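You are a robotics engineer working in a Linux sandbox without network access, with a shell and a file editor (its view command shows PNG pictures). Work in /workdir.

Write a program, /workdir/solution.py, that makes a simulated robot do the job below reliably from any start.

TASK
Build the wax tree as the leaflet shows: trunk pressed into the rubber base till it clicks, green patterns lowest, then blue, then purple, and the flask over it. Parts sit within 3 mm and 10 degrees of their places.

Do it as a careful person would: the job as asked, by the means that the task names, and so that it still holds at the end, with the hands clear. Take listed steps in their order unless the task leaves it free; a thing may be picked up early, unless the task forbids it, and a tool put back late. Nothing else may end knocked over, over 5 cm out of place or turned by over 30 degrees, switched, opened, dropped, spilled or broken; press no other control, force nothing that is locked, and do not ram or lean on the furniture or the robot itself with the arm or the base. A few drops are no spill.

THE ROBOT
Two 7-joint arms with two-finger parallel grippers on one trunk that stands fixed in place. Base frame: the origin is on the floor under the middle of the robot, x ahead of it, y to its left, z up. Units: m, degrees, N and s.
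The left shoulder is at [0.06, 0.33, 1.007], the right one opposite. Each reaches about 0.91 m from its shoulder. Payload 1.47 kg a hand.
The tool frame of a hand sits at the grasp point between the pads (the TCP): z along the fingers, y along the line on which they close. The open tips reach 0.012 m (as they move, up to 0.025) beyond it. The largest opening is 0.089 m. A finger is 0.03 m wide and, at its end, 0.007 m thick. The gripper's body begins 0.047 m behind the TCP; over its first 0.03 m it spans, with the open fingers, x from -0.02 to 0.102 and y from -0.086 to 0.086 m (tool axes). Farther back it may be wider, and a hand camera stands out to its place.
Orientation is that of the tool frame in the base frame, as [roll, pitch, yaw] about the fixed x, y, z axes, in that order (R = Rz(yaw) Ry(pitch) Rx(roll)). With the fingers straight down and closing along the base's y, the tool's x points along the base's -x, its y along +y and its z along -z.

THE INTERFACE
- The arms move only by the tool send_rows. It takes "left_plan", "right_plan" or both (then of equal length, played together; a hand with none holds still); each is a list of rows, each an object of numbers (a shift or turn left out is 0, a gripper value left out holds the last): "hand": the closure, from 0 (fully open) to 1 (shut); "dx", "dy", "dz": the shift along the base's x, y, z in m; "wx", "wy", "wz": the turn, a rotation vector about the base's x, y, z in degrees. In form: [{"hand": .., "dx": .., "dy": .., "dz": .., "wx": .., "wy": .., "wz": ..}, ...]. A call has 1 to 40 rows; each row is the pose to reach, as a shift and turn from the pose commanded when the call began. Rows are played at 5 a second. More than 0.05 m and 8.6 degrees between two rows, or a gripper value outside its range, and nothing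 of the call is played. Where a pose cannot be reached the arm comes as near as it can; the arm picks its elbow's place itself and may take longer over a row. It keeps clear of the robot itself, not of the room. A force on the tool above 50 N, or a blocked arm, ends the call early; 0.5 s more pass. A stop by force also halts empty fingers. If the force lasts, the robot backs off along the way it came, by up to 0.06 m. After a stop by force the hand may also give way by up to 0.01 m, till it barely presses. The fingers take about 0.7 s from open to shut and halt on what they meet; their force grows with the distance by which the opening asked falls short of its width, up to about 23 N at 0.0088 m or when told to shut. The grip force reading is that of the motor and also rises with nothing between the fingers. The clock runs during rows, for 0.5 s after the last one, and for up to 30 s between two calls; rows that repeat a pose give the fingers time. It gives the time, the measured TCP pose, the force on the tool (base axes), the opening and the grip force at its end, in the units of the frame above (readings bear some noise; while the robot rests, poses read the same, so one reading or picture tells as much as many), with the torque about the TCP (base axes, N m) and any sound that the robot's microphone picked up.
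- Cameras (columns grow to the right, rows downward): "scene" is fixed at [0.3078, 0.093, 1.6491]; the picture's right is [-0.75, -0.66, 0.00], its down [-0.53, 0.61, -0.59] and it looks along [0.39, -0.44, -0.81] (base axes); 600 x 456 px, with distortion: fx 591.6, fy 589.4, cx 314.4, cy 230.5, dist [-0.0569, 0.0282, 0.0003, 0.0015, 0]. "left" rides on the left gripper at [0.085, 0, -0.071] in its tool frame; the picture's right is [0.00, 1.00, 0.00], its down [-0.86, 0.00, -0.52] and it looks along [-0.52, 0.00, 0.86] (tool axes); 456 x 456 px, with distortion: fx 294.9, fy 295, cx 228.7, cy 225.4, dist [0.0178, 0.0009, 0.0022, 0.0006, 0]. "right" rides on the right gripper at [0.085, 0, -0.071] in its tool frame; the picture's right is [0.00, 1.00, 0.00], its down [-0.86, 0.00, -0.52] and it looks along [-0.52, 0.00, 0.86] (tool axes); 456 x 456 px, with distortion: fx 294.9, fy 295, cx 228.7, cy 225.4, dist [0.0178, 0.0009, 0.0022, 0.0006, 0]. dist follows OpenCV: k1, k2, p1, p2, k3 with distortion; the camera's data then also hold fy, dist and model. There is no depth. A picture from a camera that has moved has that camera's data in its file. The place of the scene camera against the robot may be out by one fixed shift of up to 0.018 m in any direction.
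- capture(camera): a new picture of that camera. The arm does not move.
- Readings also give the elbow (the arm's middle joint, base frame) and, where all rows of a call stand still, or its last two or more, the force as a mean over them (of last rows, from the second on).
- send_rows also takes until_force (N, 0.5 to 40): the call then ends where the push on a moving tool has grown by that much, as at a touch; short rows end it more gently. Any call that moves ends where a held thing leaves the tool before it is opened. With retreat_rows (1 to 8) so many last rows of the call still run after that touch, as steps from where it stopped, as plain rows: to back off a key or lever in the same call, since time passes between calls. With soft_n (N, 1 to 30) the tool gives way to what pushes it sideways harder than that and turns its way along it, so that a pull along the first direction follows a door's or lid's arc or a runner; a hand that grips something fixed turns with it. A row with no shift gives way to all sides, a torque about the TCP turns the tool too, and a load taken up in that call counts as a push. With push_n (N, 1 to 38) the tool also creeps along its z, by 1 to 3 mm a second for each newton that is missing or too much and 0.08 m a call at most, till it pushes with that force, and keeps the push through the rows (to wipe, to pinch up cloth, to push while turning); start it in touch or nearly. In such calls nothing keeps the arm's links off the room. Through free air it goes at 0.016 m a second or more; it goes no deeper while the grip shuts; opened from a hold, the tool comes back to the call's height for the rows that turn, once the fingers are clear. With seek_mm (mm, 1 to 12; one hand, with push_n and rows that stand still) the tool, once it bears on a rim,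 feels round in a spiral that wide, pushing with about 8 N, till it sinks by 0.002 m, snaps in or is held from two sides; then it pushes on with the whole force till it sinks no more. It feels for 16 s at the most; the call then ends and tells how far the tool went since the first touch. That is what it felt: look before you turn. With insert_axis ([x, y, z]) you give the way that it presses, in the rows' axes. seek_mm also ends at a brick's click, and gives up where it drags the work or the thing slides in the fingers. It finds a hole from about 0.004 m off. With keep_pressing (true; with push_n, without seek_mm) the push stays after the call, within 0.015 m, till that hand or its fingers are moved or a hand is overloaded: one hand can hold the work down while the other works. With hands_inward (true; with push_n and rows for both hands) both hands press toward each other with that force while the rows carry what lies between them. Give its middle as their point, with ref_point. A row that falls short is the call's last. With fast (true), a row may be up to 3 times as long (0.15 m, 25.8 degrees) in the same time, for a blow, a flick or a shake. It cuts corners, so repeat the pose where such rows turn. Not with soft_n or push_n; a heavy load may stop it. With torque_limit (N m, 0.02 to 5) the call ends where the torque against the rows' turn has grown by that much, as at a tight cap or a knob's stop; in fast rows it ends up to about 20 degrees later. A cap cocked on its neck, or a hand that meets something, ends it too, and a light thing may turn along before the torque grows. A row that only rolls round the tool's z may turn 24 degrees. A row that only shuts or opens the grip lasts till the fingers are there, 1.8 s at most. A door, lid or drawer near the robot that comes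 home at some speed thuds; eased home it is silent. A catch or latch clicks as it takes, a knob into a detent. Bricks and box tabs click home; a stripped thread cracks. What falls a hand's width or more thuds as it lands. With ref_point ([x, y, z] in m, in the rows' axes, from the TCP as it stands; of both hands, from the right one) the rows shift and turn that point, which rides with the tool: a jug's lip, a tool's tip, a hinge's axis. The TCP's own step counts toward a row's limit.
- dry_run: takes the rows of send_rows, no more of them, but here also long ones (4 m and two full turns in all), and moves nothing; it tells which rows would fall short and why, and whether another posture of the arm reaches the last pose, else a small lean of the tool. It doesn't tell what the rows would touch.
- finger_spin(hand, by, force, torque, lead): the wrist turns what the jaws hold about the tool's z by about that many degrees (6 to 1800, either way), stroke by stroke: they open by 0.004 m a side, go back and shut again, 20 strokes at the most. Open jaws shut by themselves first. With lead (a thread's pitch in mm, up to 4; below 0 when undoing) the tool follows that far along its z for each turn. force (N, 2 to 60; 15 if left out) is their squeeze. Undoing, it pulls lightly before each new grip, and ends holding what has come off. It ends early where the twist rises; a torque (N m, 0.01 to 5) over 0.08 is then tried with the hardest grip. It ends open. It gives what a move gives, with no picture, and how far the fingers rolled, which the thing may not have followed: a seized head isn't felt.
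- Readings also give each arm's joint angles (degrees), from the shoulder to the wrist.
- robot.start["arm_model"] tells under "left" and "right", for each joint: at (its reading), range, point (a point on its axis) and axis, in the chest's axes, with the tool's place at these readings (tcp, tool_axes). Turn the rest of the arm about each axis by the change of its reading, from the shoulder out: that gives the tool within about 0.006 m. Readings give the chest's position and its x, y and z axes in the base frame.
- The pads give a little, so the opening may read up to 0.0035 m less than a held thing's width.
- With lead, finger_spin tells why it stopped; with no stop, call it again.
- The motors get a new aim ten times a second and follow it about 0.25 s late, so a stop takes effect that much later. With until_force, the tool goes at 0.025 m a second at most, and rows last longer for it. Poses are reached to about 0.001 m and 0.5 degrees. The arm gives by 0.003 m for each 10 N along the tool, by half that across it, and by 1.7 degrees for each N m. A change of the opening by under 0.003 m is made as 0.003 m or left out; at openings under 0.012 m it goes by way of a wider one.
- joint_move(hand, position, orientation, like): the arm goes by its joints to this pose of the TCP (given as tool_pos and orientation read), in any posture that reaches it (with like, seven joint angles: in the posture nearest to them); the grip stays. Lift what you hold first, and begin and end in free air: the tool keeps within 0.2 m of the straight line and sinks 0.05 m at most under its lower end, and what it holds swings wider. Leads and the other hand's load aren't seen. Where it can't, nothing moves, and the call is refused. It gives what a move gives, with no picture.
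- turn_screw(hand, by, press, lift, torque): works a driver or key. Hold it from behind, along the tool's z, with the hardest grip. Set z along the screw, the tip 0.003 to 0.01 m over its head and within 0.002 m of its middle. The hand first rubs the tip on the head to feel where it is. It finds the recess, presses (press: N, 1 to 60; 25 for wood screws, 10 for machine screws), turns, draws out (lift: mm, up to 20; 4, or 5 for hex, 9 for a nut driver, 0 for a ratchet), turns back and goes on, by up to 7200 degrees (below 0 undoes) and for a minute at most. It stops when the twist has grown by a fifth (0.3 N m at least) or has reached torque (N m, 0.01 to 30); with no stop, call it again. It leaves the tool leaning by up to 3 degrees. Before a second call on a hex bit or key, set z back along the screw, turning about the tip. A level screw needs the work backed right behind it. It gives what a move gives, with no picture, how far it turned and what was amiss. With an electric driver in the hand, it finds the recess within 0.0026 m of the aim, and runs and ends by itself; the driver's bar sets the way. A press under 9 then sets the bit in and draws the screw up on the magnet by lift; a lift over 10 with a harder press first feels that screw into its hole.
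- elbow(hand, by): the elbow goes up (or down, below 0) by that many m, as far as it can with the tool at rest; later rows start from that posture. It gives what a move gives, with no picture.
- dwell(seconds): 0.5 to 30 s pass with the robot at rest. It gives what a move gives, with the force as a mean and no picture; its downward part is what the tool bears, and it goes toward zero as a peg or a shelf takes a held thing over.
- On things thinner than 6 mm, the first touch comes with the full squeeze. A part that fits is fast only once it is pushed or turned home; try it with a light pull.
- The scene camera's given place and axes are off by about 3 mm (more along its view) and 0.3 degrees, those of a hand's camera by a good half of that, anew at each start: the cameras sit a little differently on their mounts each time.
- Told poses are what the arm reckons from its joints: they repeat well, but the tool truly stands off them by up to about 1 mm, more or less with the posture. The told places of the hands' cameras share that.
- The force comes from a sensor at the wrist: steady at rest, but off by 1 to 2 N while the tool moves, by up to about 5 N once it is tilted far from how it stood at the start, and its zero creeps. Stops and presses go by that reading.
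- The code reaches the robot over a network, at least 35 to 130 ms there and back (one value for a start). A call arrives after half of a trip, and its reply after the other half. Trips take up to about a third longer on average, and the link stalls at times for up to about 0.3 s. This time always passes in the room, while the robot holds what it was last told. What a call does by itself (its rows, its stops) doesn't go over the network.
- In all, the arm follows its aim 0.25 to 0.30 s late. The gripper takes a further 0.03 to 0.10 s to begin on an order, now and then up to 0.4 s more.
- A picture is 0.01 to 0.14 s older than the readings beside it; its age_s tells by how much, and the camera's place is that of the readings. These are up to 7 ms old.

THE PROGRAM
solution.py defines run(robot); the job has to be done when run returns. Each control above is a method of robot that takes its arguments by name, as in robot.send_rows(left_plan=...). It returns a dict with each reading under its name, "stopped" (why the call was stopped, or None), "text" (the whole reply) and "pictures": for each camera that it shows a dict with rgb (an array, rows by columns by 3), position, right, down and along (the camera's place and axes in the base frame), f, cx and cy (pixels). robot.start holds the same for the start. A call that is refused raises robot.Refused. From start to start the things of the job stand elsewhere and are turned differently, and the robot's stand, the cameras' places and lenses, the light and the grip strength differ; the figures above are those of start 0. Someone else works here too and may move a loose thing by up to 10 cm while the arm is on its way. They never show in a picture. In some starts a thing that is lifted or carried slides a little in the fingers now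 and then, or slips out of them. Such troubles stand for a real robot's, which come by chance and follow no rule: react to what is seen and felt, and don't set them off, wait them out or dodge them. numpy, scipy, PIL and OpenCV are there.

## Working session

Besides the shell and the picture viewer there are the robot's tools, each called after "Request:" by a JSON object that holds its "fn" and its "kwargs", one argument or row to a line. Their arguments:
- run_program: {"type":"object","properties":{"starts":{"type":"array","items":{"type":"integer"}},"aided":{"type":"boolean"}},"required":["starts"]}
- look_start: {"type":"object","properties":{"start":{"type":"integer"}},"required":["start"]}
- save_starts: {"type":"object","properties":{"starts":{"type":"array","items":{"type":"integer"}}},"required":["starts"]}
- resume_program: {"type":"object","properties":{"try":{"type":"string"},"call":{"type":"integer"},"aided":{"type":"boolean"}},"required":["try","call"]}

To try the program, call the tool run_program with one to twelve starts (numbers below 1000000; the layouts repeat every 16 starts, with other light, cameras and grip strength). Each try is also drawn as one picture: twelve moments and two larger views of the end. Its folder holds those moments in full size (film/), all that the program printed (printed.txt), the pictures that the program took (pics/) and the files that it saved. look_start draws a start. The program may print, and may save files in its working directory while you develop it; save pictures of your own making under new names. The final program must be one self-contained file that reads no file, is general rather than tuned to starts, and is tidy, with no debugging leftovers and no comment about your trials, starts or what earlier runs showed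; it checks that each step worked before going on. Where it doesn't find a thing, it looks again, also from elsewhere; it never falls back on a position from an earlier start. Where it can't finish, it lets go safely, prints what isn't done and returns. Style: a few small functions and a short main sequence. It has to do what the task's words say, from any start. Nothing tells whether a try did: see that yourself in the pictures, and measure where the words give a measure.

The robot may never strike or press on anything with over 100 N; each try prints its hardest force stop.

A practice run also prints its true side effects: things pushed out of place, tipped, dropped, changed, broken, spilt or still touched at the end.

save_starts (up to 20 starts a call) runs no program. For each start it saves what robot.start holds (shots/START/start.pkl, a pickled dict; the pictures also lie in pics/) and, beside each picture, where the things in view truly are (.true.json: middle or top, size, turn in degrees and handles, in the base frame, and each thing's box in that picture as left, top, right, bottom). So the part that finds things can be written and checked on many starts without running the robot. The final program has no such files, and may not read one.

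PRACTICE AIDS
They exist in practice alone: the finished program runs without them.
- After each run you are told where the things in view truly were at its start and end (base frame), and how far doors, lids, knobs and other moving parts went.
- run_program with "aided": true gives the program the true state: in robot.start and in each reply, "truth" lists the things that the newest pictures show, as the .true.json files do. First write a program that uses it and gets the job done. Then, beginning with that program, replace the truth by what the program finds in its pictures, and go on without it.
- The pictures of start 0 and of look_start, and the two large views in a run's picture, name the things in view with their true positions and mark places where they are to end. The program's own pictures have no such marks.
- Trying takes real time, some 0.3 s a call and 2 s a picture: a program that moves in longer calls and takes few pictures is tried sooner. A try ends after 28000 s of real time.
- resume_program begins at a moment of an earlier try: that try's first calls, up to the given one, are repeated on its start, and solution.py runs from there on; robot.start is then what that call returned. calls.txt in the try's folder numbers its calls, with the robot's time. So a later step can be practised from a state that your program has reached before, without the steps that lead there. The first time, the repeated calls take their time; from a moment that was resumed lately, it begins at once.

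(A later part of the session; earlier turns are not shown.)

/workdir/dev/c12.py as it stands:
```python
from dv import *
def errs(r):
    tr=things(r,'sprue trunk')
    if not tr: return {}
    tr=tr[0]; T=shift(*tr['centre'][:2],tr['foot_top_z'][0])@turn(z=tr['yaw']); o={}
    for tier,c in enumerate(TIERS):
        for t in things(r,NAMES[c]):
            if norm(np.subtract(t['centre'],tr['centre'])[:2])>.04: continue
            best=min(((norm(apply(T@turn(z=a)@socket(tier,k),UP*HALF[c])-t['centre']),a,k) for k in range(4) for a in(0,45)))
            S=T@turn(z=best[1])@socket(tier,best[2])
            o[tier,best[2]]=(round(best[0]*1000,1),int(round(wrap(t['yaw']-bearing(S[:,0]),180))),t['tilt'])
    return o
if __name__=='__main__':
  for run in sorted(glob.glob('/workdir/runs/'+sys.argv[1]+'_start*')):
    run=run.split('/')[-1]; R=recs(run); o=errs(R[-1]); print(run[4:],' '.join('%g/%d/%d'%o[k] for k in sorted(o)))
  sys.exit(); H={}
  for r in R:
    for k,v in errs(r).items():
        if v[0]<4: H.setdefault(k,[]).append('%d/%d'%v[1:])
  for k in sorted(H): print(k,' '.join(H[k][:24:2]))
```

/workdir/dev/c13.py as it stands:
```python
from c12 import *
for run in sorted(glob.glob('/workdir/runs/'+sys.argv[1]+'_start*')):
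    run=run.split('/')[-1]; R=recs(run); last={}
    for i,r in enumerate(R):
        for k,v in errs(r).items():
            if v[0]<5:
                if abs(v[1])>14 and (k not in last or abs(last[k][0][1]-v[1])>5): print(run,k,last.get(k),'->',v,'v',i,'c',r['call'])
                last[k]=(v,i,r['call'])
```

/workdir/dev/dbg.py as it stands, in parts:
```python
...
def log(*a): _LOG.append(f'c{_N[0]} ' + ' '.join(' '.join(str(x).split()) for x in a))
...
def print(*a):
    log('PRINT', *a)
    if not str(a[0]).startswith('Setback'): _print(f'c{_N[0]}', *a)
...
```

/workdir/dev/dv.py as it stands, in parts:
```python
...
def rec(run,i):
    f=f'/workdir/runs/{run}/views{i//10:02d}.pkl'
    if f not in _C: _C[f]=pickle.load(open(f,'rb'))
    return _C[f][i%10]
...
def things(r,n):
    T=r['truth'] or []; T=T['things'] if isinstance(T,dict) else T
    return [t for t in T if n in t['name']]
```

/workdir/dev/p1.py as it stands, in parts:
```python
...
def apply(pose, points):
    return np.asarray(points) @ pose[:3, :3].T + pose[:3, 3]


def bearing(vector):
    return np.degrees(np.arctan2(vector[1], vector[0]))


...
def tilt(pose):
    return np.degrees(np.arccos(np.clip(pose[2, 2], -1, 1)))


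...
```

```bash
cd /workdir/dev; sed -i "s/  R=recs(sys.argv\[1\]+'_start2'); H={}/  sys.exit(); H={}/" c12.py; python c12.py 018; python c13.py 018; sed -n 385,474p ../runs/018_start43/log.txt | cut -c1-170
```

```text
start36 2.3/11/51 1.4/-11/51 1.3/11/51 2.3/-8/51 1.8/11/50 1.8/11/50 0.4/11/50 1.3/11/50 2.5/11/50 1.4/-2/50 1.6/-49/50 1.6/-11/50
start37 2.5/11/51 2.4/11/51 1.4/11/51 1.4/-12/51 1.5/11/50 2.4/-12/50 1.4/11/50 0.6/-10/49 1.6/11/50 1.8/-3/50 1.8/-10/50 1.5/3/50
start38 1.2/-11/51 2.5/11/51 2.2/11/51 1.2/-11/51 1.2/11/50 1.8/-4/50 1.8/-3/50 1.5/-11/50 1.5/11/50 1.7/-11/50 1.5/12/50 1.7/-9/50
start39 2.6/11/51 2.3/11/51 1.3/11/51 1.3/-11/51 2/11/50 2/-10/50 1.2/11/50 1.2/11/50 2.5/11/50 1.6/-1/50 1.6/11/50 1.6/11/50
start40 1.3/-5/51 2.6/11/51 2.5/-10/51 1.3/11/51 1.2/11/50 2/11/50 2/11/50 1.8/-5/50 1.6/11/50 1.4/-4/50 2.5/11/50 1.6/11/50
start41 1.5/-11/51 1.4/11/51 2.4/-12/51 2.4/-10/51 1.6/-11/50 0.6/5/50 1.3/-5/49 1.9/-1/50 1.6/11/50 1.5/-3/50 1.7/11/50 2.6/11/50
start42 1.5/-1/51 1.4/2/51 1.4/11/51 2.4/11/51 1.9/11/50 1.9/11/50 1.3/11/50 1.3/11/50 2/-8/50 1.5/3/50 1.7/9/50 2.6/11/50
start43 1.8/-10/50 1.8/10/51 1.8/-3/51 1.8/-8/51 1.2/-14/49 1.7/11/50 1.2/-11/49 1.2/-65/50 1.2/-2/49 2.1/12/50 1.2/-10/49
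start44 1.5/-9/51 1.4/11/51 2.4/-12/51 1.5/-12/51 1.6/-11/50 1.3/11/50 1.9/-11/50 1.9/11/50 1.6/-11/50 1.5/-1/50 1.7/11/50 1.6/11/50
start45 2.3/-11/51 2.2/-7/51 1.3/11/51 1.4/11/51 1.9/11/50 1.9/-12/50 1.9/11/50 1.1/11/50 2.5/11/50 2.4/9/50 1.8/-5/50 1.7/11/50
start46 1.4/11/51 1.4/11/51 2.4/-12/51 2.4/-2/51 1.6/-11/50 1.3/11/50 1.3/-11/48 1.9/50/50 1.5/-1/50 1.7/11/50 1.7/11/50 2.6/11/50
start47 1.3/-5/51 2.3/-12/51 2.3/11/51 1.3/7/51 1.3/11/50 1.8/-11/50 1.8/11/50 1.8/11/50 1.6/11/50 1.4/-3/50 1.6/11/50 1.6/-8/50
018_start36 (2, 2) ((np.float64(1.4), 1, 50), 63, 362) -> (np.float64(1.4), -52, 50) v 64 c 371
018_start42 (0, 2) ((np.float64(2.1), 10, 50), 36, 200) -> (np.float64(1.9), 22, 49) v 37 c 209
018_start43 (0, 2) ((np.float64(1.3), -12, 51), 93, 489) -> (np.float64(2.0), -21, 48) v 94 c 497
018_start43 (1, 3) ((np.float64(2.2), 12, 52), 93, 489) -> (np.float64(1.6), -65, 50) v 94 c 497
018_start44 (0, 3) ((np.float64(0.9), -10, 50), 58, 330) -> (np.float64(1.7), -18, 50) v 59 c 339
018_start46 (1, 0) ((np.float64(1.1), 1, 50), 57, 312) -> (np.float64(1.8), -25, 47) v 58 c 317
018_start46 (1, 3) ((np.float64(1.1), 5, 49), 57, 312) -> (np.float64(1.1), 38, 48) v 58 c 317
018_start46 (1, 3) ((np.float64(1.9), 35, 49), 62, 340) -> (np.float64(1.2), 41, 47) v 63 c 352
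018_start46 (1, 3) ((np.float64(1.2), 41, 47), 66, 366) -> (np.float64(1.6), 49, 50) v 67 c 375
018_start47 (1, 2) ((np.float64(1.3), 12, 50), 51, 297) -> (np.float64(1.3), 20, 49) v 52 c 306
c383 PUSH purple base nudge [0. 1.] felt [-0.7 0.6 9.5] farther -0.008 hand [-0.4 -0.1 1. -0.6 2.7 -0.1]
c384 mv insert [ 717.5 -347.4 887.5] yaw -97 lean 32   off [ 0.3 -0.2 0.4] f [-0.7 0.2 -0.1] w 0.0096 28.5 [ 29 57 -40 58 1 79 99]
c385 fit held_pose v68 purple q 0.72 at [ 713.4 -376.9 853.6] yaw 83.7 head 82 tilt 44.9 ax 0.02 d [0.3 0.3 0.2 0.3 2.9 0.1]
c385 fit held_pose v68 purple q 0.60 at [ 713.7 -374. 850.8] yaw 83.6 head 81 tilt 38.4 ax 0.02 d [-1.1 0.3 0.4 0.4 8.5 0.1]
c385 fit held_pose v68 purple q 0.63 at [ 713. -380.5 858.4] yaw 83.8 head 82 tilt 54.5 ax 0.02 d [-0.4 0.2 0.2 0.5 0.6 -0.1]
c385 fit track v68 red+black q 0.71 at [ 710.7 -405. 752.2] yaw 128.2 head -68 tilt 0.4 ax 0.00 d [ 0.1 0.1 0.2 -0.1 -0.3 0.1]
c386 mv insert [ 718.5 -351.1 884.1] yaw -97 lean 32   off [-0.4 -0.9 0.2] f [-0.8 0.4 0.3] w 0.0096 27.7 [ 29 56 -40 61 1 76 99]
c387 mv insert [ 717.7 -358.1 877. ] yaw -97 lean 32 3  off [ 0.1 -0.3 0.9] f [-0.8 0.3 -0.1] w 0.0096 28.4 [ 29 56 -40 62 1 75 99]
c388 mv insert [ 716. -372. 862.8] yaw -97 lean 32 2 HALT off [ 1.7 9.1 11. ] f [-0.6 0.1 0.1] w 0.0096 27.8 [ 29 56 -40 63 1 74 99]
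c388 PUSH purple base nudge [ 0. -1.] felt [-1.2 -1.4 9.3] farther -0.008 hand [-0.5 0.3 1. 0.3 2.9 0.1]
c389 mv insert [ 719. -347.6 887.7] yaw -97 lean 32   off [ 0.3 -0.6 0.6] f [-0.8 -0.3 -0.2] w 0.0096 27.6 [ 29 56 -40 59 1 77 100]
c390 fit held_pose v69 purple q 0.73 at [ 716. -377.5 853.9] yaw 83.1 head 84 tilt 44.6 ax 0.01 d [ 0.3 -0.1 0.2 -0.4 2.8 -0.1]
c390 fit held_pose v69 purple q 0.68 at [ 716.1 -376.8 852.4] yaw 83.1 head 84 tilt 39.3 ax 0.01 d [-3.5 -0.2 0.5 -0.6 9.5 -0. ]
c390 fit held_pose v69 purple q 0.70 at [ 715.6 -381.2 858.6] yaw 82.9 head 84 tilt 54.3 ax 0.01 d [-0.3 -0.1 0.1 -0.2 0.5 -0.2]
c390 fit track v69 red+black q 0.71 at [ 710.9 -405. 752.3] yaw 128.3 head -75 tilt 0.3 ax 0.00 d [-0.1 -0.2 0.1 -0.1 -0.3 0.1]
c391 mv insert [ 717.9 -350.2 883.2] yaw -97 lean 32   off [-0. -1.2 0.4] f [-0.5 0.1 -0.1] w 0.0096 28.4 [ 28 57 -39 59 1 78 99]
c392 mv insert [ 717.1 -357.2 876.1] yaw -97 lean 32 3  off [-0.2 -0.5 0.8] f [-0.6 0.2 0.1] w 0.0096 27.9 [ 28 57 -39 60 1 76 99]
c393 mv insert [ 715.4 -371.2 861.9] yaw -97 lean 32 2 HALT off [0.6 3.2 3.9] f [-0.2 1.1 -0.2] w 0.0096 27.8 [ 28 57 -39 63 1 74 99]
c393 PUSH purple base nudge [1. 0.] felt [0.6 0. 0.1] farther -0.010 hand [-0.6 -0.1 1.2 -0.4 2.8 -0.1]
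c395 mv let_go [ 718.3 -349.3 895.2] yaw -97 lean 32   off [ 0.2 -0.7 0.1] f [-0.8 0.1 -0.3] w 0.018 0.1 [ 28 57 -39 57 1 80 99]
c396 mv rise [ 718.3 -349.3 925. ] yaw -97 lean 32   off [ 0.2 -1.3 0.7] f [-0.4 -0.1 -0.1] w 0.018 0.0 [ 27 56 -40 54 0 84 98]
c397 mv fly [ 680.9 -405. 925. ] yaw 0 lean 25   off [-0. -0.9 0.5] f [ 0.2 -0.3 -0.4] w 0.018 0.1 [ 1 18 -9 111 11 27 -16]
c399 fit track v70 red+black q 0.82 at [ 711. -404.9 752.4] yaw 128.1 head 41 tilt 0.1 ax 0.00 d [ 0. -0.2 0.1 0.1 0. -0.1]
c400 mv rise [ 680.9 -405. 1000. ] yaw 0 lean 25   off [ 0.4 -0.1 1.1] f [ 0.2 -0.5 -0.5] w 0.0888 0.1 [ 2 12 -10 105 8 38 -13]
c402 fit find v71 purple q 0.96 at [ 725.5 -101.9 746. ] yaw 66.1 head 0 tilt 0.0 ax 0.00 d [-0.5 -1.9 0. 0. 0. 66.1]
c402 CHOOSE take_pattern yaw 66 lean 0 open 60 reach 15 room 180.0 misses 0 [66. 0.]
c403 mv fly [ 724.3 -104.6 925. ] yaw 66 lean 0   off [ 0.2 -0.1 -0.2] f [ 0. 0.1 -0.5] w 0.0888 0.0 [ 13 61 20 32 -17 88 -43]
c405 mv lower [ 724.3 -104.6 821. ] yaw 66 lean 0 6  off [-0.2 -0.4 -0.7] f [-0.1 0.4 -0.1] w 0.0248 0.1 [ 10 60 19 52 -18 71 -40]
c406 fit track v72 purple q 0.95 at [ 725.4 -102. 746. ] yaw 72.9 head -72 tilt 0.5 ax 0.01 d [-0.2 -0. 0. 0.3 -0.4 6.8]
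c407 mv take [ 724.6 -105.1 815. ] yaw 73 lean 0   off [ 0.1 0.2 -0.2] f [ 0.1 -0.1 -0.3] w 0.0248 0.1 [ 9 60 20 52 -19 70 -47]
c408 mv take [ 724.6 -105.1 791. ] yaw 73 lean 0 4  off [ 0.1 0.1 -0.3] f [-0.1 0. -0.2] w 0.0248 0.0 [ 9 62 20 53 -19 67 -47]
c410 mv take [ 724.6 -105.1 821. ] yaw 73 lean 0   off [-0.1 -0.3 -0.4] f [-0.1 0.1 -0.1] w 0.0096 27.9 [ 9 60 20 52 -18 70 -47]
c411 mv rise [ 724.6 -105.1 924.9] yaw 73 lean 0   off [0.1 0.1 0. ] f [ 0.2 -0.4 -0.6] w 0.0096 27.8 [ 13 60 20 33 -17 88 -50]
c412 mv fly [ 649. -397.3 924.9] yaw -7 lean 45   off [-0.3 -1.1 -0.6] f [0.4 0.1 0. ] w 0.0096 27.0 [ -3 11 -4 135 -5 -11 5]
c413 fit track v73 red+black q 0.69 at [ 710.9 -405.2 752.1] yaw 128.5 head -5 tilt 0.3 ax 0.00 d [-0.1 0.4 -0.3 0.2 -0.2 0.3]
c414 mv lower [ 649.3 -398.2 884.1] yaw -7 lean 45 6  off [ 0. 0.3 -0.5] f [ 0.6 -0.3 -0.1] w 0.0096 28.0 [ -4 17 -4 135 -6 -17 6]
c415 fit held_pose v74 purple q 0.81 at [ 682.7 -401.7 854. ] yaw 173.2 head 174 tilt 45.8 ax 0.00 d [-0.3 -0.1 0.1 -0.1 1.1 0.1]
c415 fit held_pose v74 purple q 0.70 at [ 682.2 -401.6 853. ] yaw 173.2 head 174 tilt 44.7 ax 0.00 d [-4.4 -0.1 0.7 -0.1 12. 0.1]
c415 fit held_pose v74 purple q 0.65 at [ 685.5 -402. 858. ] yaw 173.2 head 174 tilt 53.3 ax 0.00 d [-0. -0.1 -0.1 -0.2 -3.4 0.1]
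c415 fit track v74 red+black q 0.71 at [ 711. -405.5 752.3] yaw 128.2 head -9 tilt 0.4 ax 0.00 d [-0.3 0.1 0.2 0.3 -0.3 -0.3]
c416 mv insert [ 653.6 -398.7 881.3] yaw -7 lean 43   off [ 0.5 -0.2 -0.9] f [ 0.6 -0.2 0. ] w 0.0096 27.8 [ -4 18 -4 133 -6 -15 6]
c417 mv insert [ 660.6 -399.5 874.2] yaw -7 lean 43 3  off [ 0.5 -0.1 -0.6] f [ 0.7 -0.1 -0.2] w 0.0096 28.7 [ -4 20 -4 132 -6 -15 6]
c418 mv insert [ 674.6 -401.2 859.9] yaw -7 lean 43 2 HALT off [-4.2 0.3 3.4] f [-0.3 -0.2 -0.3] w 0.0096 27.8 [ -4 23 -4 130 -6 -16 6]
c418 PUSH purple base nudge [0. 0.] felt [0.5 0.2 0.3] farther 0.000 hand [-0.3 -0.1 0.1 -0.1 1.1 0.1]
c420 mv let_go [ 646.9 -397.9 889.1] yaw -7 lean 43   off [-0. -0.3 -0.2] f [ 0.4 -0.4 -0.1] w 0.018 0.0 [ -4 16 -4 135 -6 -14 5]
c421 mv rise [ 646.9 -397.9 925. ] yaw -7 lean 43   off [-0.2 -0. -0.3] f [ 0.6 -0.2 -0.1] w 0.018 0.1 [ -5 10 -2 134 -6 -8 6]
c422 mv fly [ 681. -405.5 925. ] yaw 0 lean 25   off [-0.3 -0.5 -0.2] f [ 0.4 -0.4 -0.3] w 0.018 0.0 [-22 18 15 112 -2 26 -7]
c424 fit track v75 red+black q 0.79 at [ 710.1 -405.3 752.4] yaw 128.6 head 23 tilt 0.1 ax 0.00 d [ 0.7 0.6 0.1 0.1 -0. 0.4]
c425 mv rise [ 681. -405.5 1000. ] yaw 0 lean 25   off [-0.2 0.3 -0.2] f [ 0.4 0. -0.3] w 0.0888 0.1 [-22 13 15 105 0 38 -8]
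c427 fit find v76 purple q 1.00 at [738.6 -61.7 746. ] yaw 70.3 head 0 tilt 0.0 ax 0.00 d [-1.4 -1.7 0. 0. 0. 70.3]
c427 CHOOSE take_pattern yaw -110 lean -10 open 60 reach 15 room 163.6 misses 0 [-110. -10.]
c428 mv fly [738.3 -62.4 925. ] yaw -110 lean -10   off [-0.1 0.4 -0.3] f [ 0.2 -0.1 -0.4] w 0.0888 0.0 [ 15 60 13 36 -4 79 131]
c430 mv lower [738.3 -62.4 821.2] yaw -110 lean -10 6  off [-0.1 -0.1 0.1] f [ 0.1 -0.3 -0.6] w 0.0248 0.2 [ 13 60 12 52 -3 62 130]
c431 fit track v77 purple q 0.83 at [740.2 -58.7 746. ] yaw 70.8 head -124 tilt 0.9 ax 0.00 d [ 3.4 -0.5 0. -0.2 -0.8 0.5]
c432 mv take [739.8 -59.6 815.2] yaw -109 lean -10   off [ 0. -1. 0.3] f [ 0. 0. -0.3] w 0.0248 0.1 [ 14 61 12 51 -3 62 130]
c433 mv take [739.8 -59.6 791.2] yaw -109 lean -10 4  off [ 0. -0.6 0.1] f [ 0.4 0.1 -0.5] w 0.0248 0.0 [ 14 63 12 52 -3 60 129]
c435 mv take [739.8 -59.6 821.2] yaw -109 lean -10   off [ 0.1 -0.4 0.3] f [ 0.2 0. -0.5] w 0.0096 28.3 [ 14 61 12 50 -3 63 130]
c436 mv rise [739.8 -59.6 925.3] yaw -109 lean -10   off [ 0.1 -0.2 0.3] f [ 0.4 0.2 -0.4] w 0.0096 28.3 [ 16 62 11 31 -2 81 130]
c437 mv move [ 721.7 -262.3 925.3] yaw -13 lean -10   off [ 5.7 83.1 -0.2] f [-0.3 0.6 -0.6] w 0.0096 27.6 [ 6 65 16 24 -6 96 66]
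c438 mv move [ 703.6 -465. 925.3] yaw 84 lean 35   off [0.4 0.3 0.3] f [ 1. -0.7 -0.4] w 0.0092 27.9 [-43 56 41 54 1 83 -99]
c438 mv fly [ 703.6 -465. 925.3] yaw 84 lean 35   off [0.4 0.3 0.3] f [ 1. -0.7 -0.4] w 0.0092 27.9 [-43 56 41 54 1 83 -99]
c439 fit track v78 red+black q 0.63 at [ 711. -405.2 753.4] yaw 128.8 head 154 tilt 0.2 ax 0.00 d [-0.4 -0.8 1. -0.1 0.2 0.2]
c440 mv lower [ 704.1 -464.8 888.3] yaw 84 lean 35 6  off [0.3 0.1 0.2] f [ 0.5 -0.4 -0.3] w 0.0092 27.2 [ -44 58 40 58 1 78 -101]
c441 fit held_pose v79 purple q 0.69 at [ 707.4 -439.9 849.6] yaw -96.2 head -97 tilt 43.6 ax 0.01 d [ 8.7 0.2 0.1 0.4 -1.5 0. ]
c441 fit held_pose v79 purple q 0.54 at [ 707.3 -440.3 850.2] yaw -96.4 head -97 tilt 34.1 ax 0.00 d [ 3.3 0.1 0. 0.1 1. -0. ]
c441 fit held_pose v79 purple q 0.46 at [ 707.8 -436.3 851.8] yaw -96.1 head -97 tilt 57.4 ax 0.01 d [10.1 0.2 0.2 0.6 0.3 0.1]
c441 fit track v79 red+black q 0.63 at [ 710.8 -405.4 753.3] yaw 128.5 head 98 tilt 0.2 ax 0.00 d [-0. 0.3 -0.1 0.1 0.1 -0.2]
c442 mv insert [ 705.1 -456.1 890.1] yaw 84 lean 36   off [ 0.6 0.2 -0.1] f [ 0.7 -0.5 -0.5] w 0.0092 27.6 [ -43 58 41 58 2 79 -101]
c443 mv insert [ 705.9 -449.1 883.1] yaw 84 lean 36 3  off [ 0.4 -0. -0.3] f [ 0.6 -0.4 -0.4] w 0.0092 27.6 [ -43 58 41 60 2 77 -101]
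c444 mv insert [ 707.5 -435.1 868.9] yaw 84 lean 36 2  off [ 0.2 -0.1 -0.2] f [ 0.9 -1. -0.8] w 0.0092 27.4 [ -43 58 41 63 2 74 -100]
c444 PUSH purple base nudge [0. 0.] felt [ 0.3 0.1 -5. ] farther 0.000 hand [ 8.7 0.2 0.1 0.4 -1.5 0. ]
c445 mv insert [ 704.7 -459.6 893.7] yaw 84 lean 36   off [ 0.8 0.2 -0.2] f [ 0.6 -0.3 -0.6] w 0.0092 28.0 [ -43 59 41 56 2 80 -101]
c446 fit held_pose v80 purple q 0.69 at [ 707.8 -433.6 855.2] yaw -96.2 head -95 tilt 45.4 ax 0.01 d [ 8.8 -0.1 0.1 -0.3 -1.2 0. ]
c446 fit held_pose v80 purple q 0.60 at [ 707.8 -433.9 856. ] yaw -96.2 head -95 tilt 39.1 ax 0.01 d [ 3.2 -0.1 0.2 -0.1 4.5 -0.1]
c446 fit held_pose v80 purple q 0.47 at [ 708.1 -430.1 857.4] yaw -96.4 head -95 tilt 59.0 ax 0.01 d [10.2 -0.2 0.2 -0.3 0.4 0. ]
c446 fit track v80 red+black q 0.60 at [ 710.9 -405.2 753.2] yaw 129.0 head 93 tilt 0.1 ax 0.00 d [ 0.1 -0.1 -0.1 0.1 0.1 0.4]
c447 mv insert [ 705.4 -455.8 886. ] yaw 84 lean 36   off [ 0.4 -0. -0. ] f [ 0.6 -0.1 -0.6] w 0.0092 27.3 [ -43 58 41 58 2 78 -101]
c448 mv insert [ 706.1 -448.8 878.9] yaw 84 lean 36 3  off [ 0.2 0.3 -0.2] f [ 0.6 -0.2 -0.6] w 0.0092 28.9 [ -43 58 41 60 2 77 -101]
c449 mv insert [ 707.6 -434.7 864.8] yaw 84 lean 36 2 HALT off [ 0.6 -1.8 0.9] f [ 0.7 -1.3 -0.4] w 0.0092 28.1 [ -43 58 41 63 2 74 -101]
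c449 PUSH purple base nudge [0. 0.] felt [ 0.4 0.5 -3.1] farther -0.029 hand [ 5.7 -0.1 3.1 -0.3 -1.2 0. ]
c451 mv let_go [ 705.2 -456.5 894.4] yaw 84 lean 36   off [ 0.6 0.1 -0.1] f [ 0.4 -0.1 -0.4] w 0.0168 0.1 [ -43 58 41 58 2 79 -101]
c452 mv rise [ 705.2 -456.5 925. ] yaw 84 lean 36   off [ 0. -0.1 0.6] f [ 0.5 -0.5 -0.4] w 0.0168 0.0 [ -43 56 41 55 3 83 -100]
c453 mv fly [ 680.9 -405.2 925. ] yaw 0 lean 25   off [0.4 0.3 0.5] f [-0.2 0. -0.5] w 0.0168 0.1 [-23 18 16 112 -2 26 -7]
c455 fit track v81 red+black q 0.77 at [ 710.2 -405.5 752.5] yaw 128.6 head 39 tilt 0.1 ax 0.00 d [ 0.2 0.7 -0.7 0.1 0. -0.3]
c456 mv rise [ 680.9 -405.2 1000. ] yaw 0 lean 25   off [ 0.2 -0.5 0. ] f [ 0.1 -0.2 -0.2] w 0.0888 0.0 [-24 13 17 106 0 37 -8]
c460 fit find v83 purple q 0.77 at [ 713.6 -454.5 746. ] yaw 31.7 head 0 tilt 0.0 ax 0.00 d [ 5.6 3.5 0. 0. 0. 31.7]
c460 CHOOSE take_pattern yaw -148 lean -20 open 60 reach 113 room -10.9 misses 0 [-148. -20.]
c461 mv fly [ 709.9 -456.8 925. ] yaw -148 lean -20   off [ 0.5 -0.2 -0.2] f [ 0. -0.1 -0.2] w 0.0888 0.1 [-12 30 -4 88 21 50 121]
c463 mv lower [ 709.9 -456.8 820.8] yaw -148 lean -20 6 HALT off [ 0.2 -0.9 7.2] f [ 0.4 -0.6 0.1] w 0.0244 0.1 [-13 37 -2 92 25 39 116]
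c463 PRINT Setback: the hand met something on its way down
```

```bash
cd /workdir/dev; awk '{n=substr($1,2)+0} n>=356 && n<=371' ../runs/018_start36/log.txt | cut -c1-150; echo; awk '{n=substr($1,2)+0} n>=310 && n<=326' ../runs/018_start46/log.txt | cut -c1-150; for s in 36 37 38 39 40 41 42 43 44 45 46 47; do echo -n "$s: "; grep PUSH ../runs/018_start$s/log.txt | sed 's/\[ /[/g; s/ \]/]/g' | awk '{printf "%s%s ", substr($3,1,1), $11}' | tr -d ']'; echo; done
```

```text
c356 mv take [ 673.5 -173.9 821.2] yaw 80 lean -10   off [-0.3 -0. 0.3] f [0.6 0.5 0.6] w 0.0097 28.1 [ 4 46 20 76 -25 67 -50]
c357 mv rise [ 673.5 -173.9 924.9] yaw 80 lean -10   off [-0.3 -0.3 0.4] f [0.1 0.4 0.3] w 0.0097 28.0 [ 4 41 21 67 -22 80 -53]
c358 mv move [ 686.7 -245.1 924.9] yaw -7 lean -10   off [ 0. -0.8 0.8] f [0.4 0.4 0.8] w 0.0097 28.1 [ 3 46 8 55 -3 88 16]
c359 mv move [ 699.9 -316.4 924.9] yaw -94 lean 35   off [ 0.4 -0.1 -0. ] f [0.7 1. 1.1] w 0.0097 28.0 [ 24 46 -20 64 -20 81 108]
c359 mv fly [ 699.9 -316.4 924.9] yaw -94 lean 35   off [ 0.4 -0.1 -0. ] f [0.7 1. 1.1] w 0.0097 28.0 [ 24 46 -20 64 -20 81 108]
c360 fit track v62 red+black q 0.71 at [ 696.1 -376. 752.5] yaw -138.7 head -146 tilt 0.1 ax 0.00 d [-0.5 -0.2 0.6 0. 0.1 0.2]
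c361 mv lower [ 699.7 -316.1 886.8] yaw -94 lean 35 6  off [0.3 0.1 0.4] f [0.6 0.8 0.9] w 0.0097 27.5 [ 24 48 -19 67 -20 77 110]
c362 fit held_pose v63 purple q 0.87 at [ 697.8 -347.5 855.6] yaw 86.1 head 87 tilt 45.3 ax 0.00 d [-0.6 0. 0.2 -0.3 0.3 -0.1]
c362 fit held_pose v63 purple q 0.60 at [ 697.9 -345.9 853.1] yaw 86.5 head 86 tilt 39.2 ax 0.00 d [-3. 0. 0.3 -0.2 6.2 0.2]
c362 fit held_pose v63 purple q 0.63 at [ 697.6 -350.5 859.4] yaw 86.3 head 85 tilt 54.3 ax 0.01 d [-0.1 0.1 -0.4 0.6 -2.7 0. ]
c362 fit track v63 red+black q 0.71 at [ 696.3 -375.8 752.5] yaw -138.5 head -132 tilt 0.3 ax 0.00 d [-0.3 -0.1 -0. -0. 0.3 0.2]
c363 mv insert [ 699.7 -319.5 882.9] yaw -94 lean 34   off [ 0.5 -0.3 0.3] f [0.6 0.5 0.8] w 0.0097 28.2 [ 24 48 -19 68 -20 76 110]
c364 mv insert [ 699.3 -326.5 875.8] yaw -94 lean 34 3  off [ 0.2 -1. -0. ] f [0.8 0.7 1. ] w 0.0097 28.4 [ 23 48 -19 69 -20 74 110]
c365 mv insert [ 698.5 -340.6 861.6] yaw -94 lean 34 2 HALT off [0.6 4. 4.2] f [0.8 1.8 0.8] w 0.0097 28.3 [ 22 48 -18 71 -21 73 110]
c365 PUSH purple base nudge [0. 0.] felt [ 0.1 -0.2 0.8] farther 0.000 hand [-0.6 0. 0.2 -0.3 0.3 -0.1]
c367 mv let_go [ 700. -316.8 894.6] yaw -94 lean 34   off [ 0.6 -0.2 0.5] f [1. 0.5 0.7] w 0.0181 0.2 [ 23 47 -18 66 -21 78 110]
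c368 mv rise [ 700. -316.8 925. ] yaw -94 lean 34   off [ 0.6 -0. 1. ] f [0.8 0.6 1. ] w 0.0181 0.0 [ 23 46 -18 63 -21 81 108]
c369 mv fly [ 666.3 -375.8 925. ] yaw 0 lean 25   off [ 0.4 0.5 -0.1] f [-1. -0.3 0.3] w 0.0181 0.0 [-11 14 7 116 1 25 -6]
c371 fit track v64 red+black q 0.82 at [ 696.2 -375.6 752.3] yaw -139.3 head -126 tilt 0.1 ax 0.00 d [-0. -0.2 -0.2 -0. 0.1 -0.8]

c310 fit track v56 red+black q 0.84 at [ 676.3 -405.3 752.2] yaw -164.6 head -97 tilt 0.1 ax 0.00 d [ 0.4 -0.1 0. -0.1 0. 0. ]
c311 mv lower [ 647.9 -455.2 889.2] yaw 60 lean 25 6  off [-0.2 0.2 -0.1] f [0. 0.2 0.8] w 0.0095 28.2 [-58 35 46 99 1 50 -79]
c312 fit held_pose v57 purple q 0.77 at [ 661.9 -429.8 854.6] yaw -119.8 head -120 tilt 44.7 ax 0.00 d [-0.6 -0.1 -0. -0. -0.7 0.1]
c312 fit held_pose v57 purple q 0.73 at [ 661.6 -430.3 852.8] yaw -119.8 head -119 tilt 33.6 ax 0.00 d [-4.5 -0.2 -0.1 -0.1 0.2 0. ]
c312 fit held_pose v57 purple q 0.61 at [ 662. -429.5 855.2] yaw -119.9 head -119 tilt 55.1 ax 0.00 d [ 4.2 -0.2 0.1 -0.3 -2.3 -0. ]
c312 fit track v57 red+black q 0.81 at [ 676.5 -405.5 752.5] yaw -164.6 head -91 tilt 0.1 ax 0.00 d [-0.2 0.3 0.3 -0.1 0. 0.1]
c313 mv insert [ 649.7 -453.3 885.2] yaw 60 lean 26   off [ 0.1 -1. -0.1] f [0. 0.1 0.9] w 0.0095 28.4 [-57 35 46 99 1 49 -80]
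c314 mv insert [ 653.2 -447.1 878.2] yaw 60 lean 26 3  off [ 0.4 -0.1 -0.1] f [0.2 0.1 0.8] w 0.0095 28.3 [-56 36 45 99 1 48 -79]
c315 mv insert [ 660.2 -434.8 864.1] yaw 60 lean 26 2 HALT off [-4.1 -8.1 8.2] f [-0.2 0. 0.5] w 0.0095 27.9 [-55 37 45 99 0 47 -78]
c315 PUSH purple base nudge [0. 0.] felt [0.5 0.6 7.2] farther 0.000 hand [-0.6 -0.1 -0. -0. -0.7 0.1]
c316 mv insert [ 648. -456.4 888.8] yaw 60 lean 26   off [ 0.1 -0.7 0.4] f [ 0. -0.1 0.8] w 0.0095 27.8 [-58 35 46 99 2 50 -80]
c317 fit held_pose v58 purple q 0.76 at [ 662.4 -431.7 854.9] yaw -119.8 head -119 tilt 44.1 ax 0.01 d [-0.6 -0.2 -0. -0.4 -1.7 -0. ]
c317 fit held_pose v58 purple q 0.75 at [ 662.1 -432.2 853.2] yaw -119.8 head -119 tilt 34.2 ax 0.01 d [-4.5 -0.2 -0. -0.4 0.4 0. ]
c317 fit held_pose v58 purple q 0.65 at [ 662.6 -431.4 855.6] yaw -119.8 head -120 tilt 52.5 ax 0.00 d [ 4.1 -0.2 0. -0. -5.3 0. ]
c317 fit track v58 red+black q 0.82 at [ 676.5 -405.9 752.3] yaw -164.4 head -35 tilt 0.1 ax 0.00 d [ 0.1 0.3 -0.2 -0.1 -0. 0.2]
c318 mv insert [ 649.3 -454.3 881. ] yaw 60 lean 27   off [-0.2 -0.1 0.2] f [ 0.1 -0.1 1. ] w 0.0095 28.4 [-58 36 46 100 2 48 -81]
c319 mv insert [ 652.8 -448.1 873.9] yaw 60 lean 27 3  off [-0.1 -0.7 0.2] f [ 0.1 -0.1 0.9] w 0.0095 27.6 [-57 37 46 100 2 47 -80]
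c320 mv insert [ 659.7 -435.8 859.7] yaw 60 lean 27 2 HALT off [ -5.5 -11.1 12.4] f [-0.1 -0.1 1.2] w 0.0095 27.8 [-56 37 45 100 1 47 -80]
c320 PUSH purple base nudge [0. 0.] felt [-0.1 0.6 12.5] farther -0.027 hand [-3.5 -0.3 2.2 -0.4 -1.7 -0. ]
c321 mv insert [ 647.6 -457.4 884.5] yaw 60 lean 27   off [ 0.3 -0.2 0. ] f [0.3 0. 0.8] w 0.0095 27.7 [-58 35 46 100 2 49 -81]
c322 fit held_pose v59 purple q 0.76 at [ 662.5 -431.7 850.7] yaw -119.5 head -119 tilt 46.0 ax 0.00 d [-0.6 -0.3 -0.1 -0.4 -0.8 0.1]
c322 fit held_pose v59 purple q 0.71 at [ 662.3 -432.2 848.9] yaw -119.7 head -119 tilt 34.9 ax 0.01 d [-4.5 -0.3 -0.1 -0.8 0.1 -0. ]
c322 fit held_pose v59 purple q 0.61 at [ 662.7 -431.5 851.3] yaw -119.6 head -119 tilt 55.8 ax 0.00 d [ 4.2 -0.2 0.1 -0.4 -3. -0.1]
c322 fit track v59 red+black q 0.79 at [ 676.4 -405.9 752.3] yaw -164.4 head -10 tilt 0.0 ax 0.00 d [ 0.1 0. -0. -0. -0. -0.1]
c323 mv insert [ 650.5 -453.8 886.2] yaw 60 lean 26   off [ 0.4 -0.3 0.1] f [ 0.1 -0.2 0.8] w 0.0095 28.6 [-57 35 46 99 2 49 -80]
c324 mv insert [ 654. -447.6 879.1] yaw 60 lean 26 3  off [-0.1 0.1 -0.3] f [ 0. -0.2 1. ] w 0.0095 27.9 [-56 36 45 99 1 48 -79]
c325 mv insert [ 660.9 -435.3 864.9] yaw 60 lean 26 2 HALT off [-4.4 -9.1 10.1] f [-0.3 -0.4 1.3] w 0.0095 27.6 [-55 36 45 99 1 47 -79]
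c325 PUSH purple base nudge [0. 1.] felt [-0.1 1.6 9.2] farther 0.008 hand [ 0.3 -0.2 -0.7 -0.4 -0.8 0.1]
c326 mv insert [ 648.8 -456.9 889.7] yaw 60 lean 26   off [-0.2 -0.2 0.4] f [0.2 0.2 0.9] w 0.0095 28.2 [-58 35 46 99 2 50 -80]
36: t1.8 g0.2 g-0.6 g-0.6 g0.4 b-0.3 b-0. b-0.3 b0.3 p0.9 p0.8 p0.7 p1.3 f3. 
37: t1.6 g0.5 g0.9 g1.1 g0.5 b1.5 b1.4 b1.7 b1.5 p2. p9.7 p2.3 p2. p1.7 f12.3 f1.2 
38: t1.6 g0.7 g1.4 g1.6 g1.4 b1.6 b1.6 b6. b14.9 b11. b0.6 b9.1 b2.2 p2. p8.2 p10.1 p2.7 p3.9 p1.8 f13.2 f11.8 f11.2 f10.7 f0.4 
39: t1.8 g0.5 g0.5 g0.5 g-0. b1.4 b1.3 b1.1 b0.5 p1.6 p2. p1.9 p1.6 f1.8 
40: t1.9 g-0.9 g-0.6 g0.4 g0.6 b1.2 b0.6 b0.8 b0.9 p8.6 p2.3 p1.3 p1.1 p1.1 f12.7 f1.9 
41: t2. g7.4 g11.4 g1. g0.7 g0.4 g1. b1. b1.2 b1.6 b1.4 p1.6 p1.4 p0.8 p1.8 f2.2 
42: t1.8 g0.8 g0.2 g1. g7.7 g11.2 g0.8 b0.9 b1.4 b8. b10.6 b9.8 b4.9 b1.1 p8.9 p2. p1.4 p1.7 p1.5 f2.1 
43: t2.6 g9.2 g-1.5 g-2.2 g-1.2 g-1.3 b7.5 b1.9 b-1. b-0.8 b-1.1 p0.3 p8.6 p9.7 p9.5 p9.3 p0.1 p0.3 p-5. p-3.1 
44: t2.1 g-0.4 g-1.2 g-0.4 g7.1 g10.7 g9.1 g9.9 g9.7 g0.5 b-0.2 b0.3 b-0.4 b7.4 b11.3 b0.8 p7.3 p11.5 p8.3 p7.9 p13.3 p8.4 p11.9 p8.9 p-0. p0.6 p0.6 p0.8 f2.1 
45: t2.1 g0.4 g-0.6 g1.4 g0.8 b1.1 b0.7 b1.3 b0.6 p8.7 p9.7 p10.2 p1.5 p1.8 p8.6 p2.3 p1.9 f2.1 
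46: t2.3 g-0.8 g-1. g-0.7 g-1.3 b0.4 b0.2 b-0.1 b8.5 b1.9 p7.2 p12.5 p9.2 p0.2 p1.4 p0.6 p1.3 f12.4 f1.6 
47: t1.7 g-0.9 g-1.1 g0. g-0.5 b0.3 b-0.2 b-0.2 b0.3 p1.7 p1.4 p1.5 p1.4 f2.3 
```

```bash
cd /workdir/dev; cat > c14.py <<'E'
import re,glob,sys,numpy as np
np.set_printoptions(precision=2,suppress=True,linewidth=170)
def arr(s): return np.array(s.split(),float)
rows=[]
for f in sorted(glob.glob(f'/workdir/runs/{sys.argv[1]}_start*/log.txt')):
    L=open(f).read().split('\n'); first=True
    for i,l in enumerate(L):
        if 'CHOOSE take_pattern' in l: first=True
        m=re.search(r'PUSH (green|blue|purple) base nudge \[(.*?)\] felt \[(.*?)\].*hand \[(.*?)\]',l)
        if m and first:
            first=False; yaw=float(re.search(r'yaw (\S+)',L[i-1])[1]); off=arr(re.search(r'off \[(.*?)\]',L[i-2])[1])
            a=np.radians(yaw+180); X=np.array([np.cos(a)*.707,np.sin(a)*.707,-.707]); Y=np.array([-np.sin(a),np.cos(a),0])
            rows.append(np.r_[int(f.split('start')[1].split('/')[0]),'gbp'.index(m[1][0]),yaw,arr(m[3]),arr(m[4])[[0,1,3,4]],off@X,off@Y])
R=np.array(rows); ok=R[:,5]<4
print('cols start tier yaw felt(3) hand x y rx ry offX offY')
print(R[~ok]); print('ok mean',R[ok].mean(0)[3:],'sd',R[ok].std(0)[3:]); print('bad mean',R[~ok].mean(0)[3:])
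for t in range(3): print(t,R[ok&(R[:,1]==t)].mean(0)[3:])
E
python c14.py 018; grep -n "def insert" -A32 p2_v1.py | head -60
```

```text
cols start tier yaw felt(3) hand x y rx ry offX offY
[[ 37.     2.   -99.     0.1    0.4    9.7   -1.1    0.5    0.4   -0.5    0.6    0.36]
 [ 38.     1.    18.    -0.6    0.2    6.     0.5   -0.2   -0.2   -2.6   -0.75  -0.1 ]
 [ 38.     1.   -70.     0.1   -0.4    9.1    0.    -0.6   -1.1   -0.5   -0.37  -0.31]
 [ 38.     2.   -93.    -0.2   -0.3    8.2   -0.    -0.2   -0.6   -0.    -0.14  -0.11]
 [ 40.     2.    61.    -0.1    0.2    8.6   -1.8   -0.1   -0.2    1.9   -0.24   0.26]
 [ 41.     0.   -47.    -0.1   -0.3    7.4   -0.7    0.    -0.    -0.1   -0.32  -0.08]
 [ 42.     0.   -76.    -0.    -0.2    7.7   -0.4   -0.    -0.4    0.3    0.15   0.51]
 [ 42.     1.    14.     0.2    0.3    8.    -0.9   -0.2   -0.2    0.5   -0.08  -0.05]
 [ 42.     2.    59.    -0.2    0.2    8.9   -1.6   -0.1   -0.2    0.9   -0.07   0.  ]
 [ 43.     0.   -12.    -0.6   -0.3    9.2   -0.2   -0.4   -0.5    0.4   -0.56  -0.06]
 [ 43.     1.   -29.     0.3   -0.     7.5   -0.4    0.2    0.8    1.8    0.22   0.35]
 [ 43.     2.   -97.    -0.6    0.1    8.6    0.7    0.1    0.2    2.2   -0.49  -0.02]
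 [ 44.     0.   -76.    -0.2    0.5    7.1    0.    -0.3   -0.7   -0.1    0.21   0.36]
 [ 44.     1.   -76.     0.3   -0.1    7.4   -0.5    0.1   -0.1    1.3   -0.19   0.1 ]
 [ 44.     2.    60.     0.3    0.5    7.3   -0.5   -0.2   -0.1    1.4   -0.14  -0.46]
 [ 45.     2.    64.    -0.2    0.     8.7   -0.9   -0.1   -0.2    0.8   -0.52   0.31]
 [ 45.     2.    -3.     0.5   -0.5    8.6   -0.7   -0.1   -0.1   -0.1    0.06   0.17]
 [ 46.     1.   -74.     0.2   -0.7    8.5   -0.2   -0.6   -0.7    0.4   -0.03  -0.14]
 [ 46.     2.    60.     0.5    0.6    7.2   -0.6   -0.1   -0.    -0.7   -0.01   0.4 ]]
ok mean [-0.08 -0.08  0.61 -0.37 -0.12 -0.17  0.12 -0.16 -0.05] sd [0.29 0.29 1.08 0.96 0.37 0.59 1.02 0.29 0.33]
bad mean [-0.02  0.01  8.09 -0.49 -0.12 -0.21  0.38 -0.14  0.08]
0 [-0.16 -0.13  0.04 -0.18 -0.17 -0.11 -0.53 -0.21 -0.07]
1 [-0.1  -0.14  0.63 -0.51 -0.11 -0.22  0.51 -0.12 -0.05]
2 [ 0.02  0.03  1.24 -0.42 -0.07 -0.18  0.43 -0.14 -0.02]
163:def insert(arm, part, joint, host, seat):
164-    """Brings the held part over its seat, a pose in the host's frame, and pushes it in along its axis."""
165-    def tool_for(height, nudge=(0, 0)):
166-        return host.pose @ seat @ shift(*nudge, height) @ inv(held)
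167-
168-    held, farther = part.in_hand, 0.0
169-    arm.travel(tool_for(joint.standoff), 0.14 + norm(place(held)))
170-    for nudge in NUDGES:
171-        view = arm.look()
172-        pose = held_pose(arm, view, part, joint)
173-        if not host.track(view):
174-            raise Setback(f"the {host.name} has moved")
175-        sight = place(pose) - place(view.camera)
176-        held = inv(arm.tool) @ shift(*sight * farther) @ pose
177-        arm.move(tool_for(joint.standoff - 0.005, nudge))
178-        if not arm.move(tool_for(joint.depth + 0.005, nudge), 0.005, until_force=joint.force):
179-            arm.move(tool_for(-0.004, nudge), MM, until_force=joint.force)
180-        height = (inv(host.pose @ seat) @ arm.tool @ held)[2, 3]
181-        probe(arm, part, host, seat, held, nudge, farther)
182-        if height < joint.depth * 0.45:
183-            return
184-        farther += np.clip(joint.depth - 0.0005 - height, -0.003, 0.003) / (sight @ pose[:3, 2])
185-        arm.move(tool_for(joint.standoff, nudge), 0.008)
186-    raise Setback(f"the {part.name} won't go in")
187-
188-
189-def nearest_turn(pose, period, yaw):
190-    """The pose turned about its own axis by whole periods, so that it heads nearest to a yaw."""
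191-    return pose @ turn(z=wrap(bearing(pose[:, 0]), period, yaw) - bearing(pose[:, 0]))
192-
193-
194-def top_grip(pose, period, yaw):
195-    return tool_at(apply(pose, UP * (TRUNK_HEIGHT + 0.012)), wrap(bearing(pose[:, 0]), period, yaw))
```

```bash
cd /workdir/dev; cat show.py | head -30; python show.py 018_start43 3 3 170 74 79 80; python - <<'E'
from dv import *
for i in (74,79,80):
    r=rec('018_start43',i)
    for t in things(r,'bezel'):
        d=apply(inv(r['tool']),t['centre'])*1000
        if norm(d)<30: print(i,d,t['yaw'],t['tilt'],bearing(r['tool'][:,0]),tilt(r['tool']))
print(t)
E
```

```text
# show.py run cols scale size ids... ; id may be N, N:cx,cy, or -N... 'r' suffix = raw
from dv import *
run,cols,sc,size=sys.argv[1],int(sys.argv[2]),int(sys.argv[3]),int(sys.argv[4]); ims=[]
for a in sys.argv[5:]:
    if '_' in a: run=a; continue
    raw='r' in a; a=a.replace('r',''); c=(228,228) if size>300 else (228,222)
    if ':' in a: a,c=a.split(':'); c=list(map(int,c.split(',')))
    r=rec(run,int(a)); v=vw(r,False); items=[] if raw else [([Shape(*m) for m in M],T) for M,g,T,q in r['fits']]
    im=draw(v,items,sc,(c[0]-size//2,c[1]-size//2,c[0]+size//2,c[1]+size//2)).copy(); cv2.putText(im,run[4:]+' v'+a,(5,18),0,.6,(0,0,255),2); ims.append(im)
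grid(ims,cols)
74 [ 4.52 -0.31 25.01] 172.0 45 -6.899999999999998 135.2996472609218
79 [ 3.05  0.28 16.2 ] 85.0 41 83.70000000000002 144.89987583260626
80 [ 2.97  0.39 15.28] 85.0 43 83.9 143.39811997890223
{'name': 'wax bezel pattern', 'centre': [0.734, -0.409, 0.846], 'size': [0.021, 0.01, 0.04], 'yaw': -17.0, 'tilt': 50, 'foot_top_z': [0.825, 0.868]}
```

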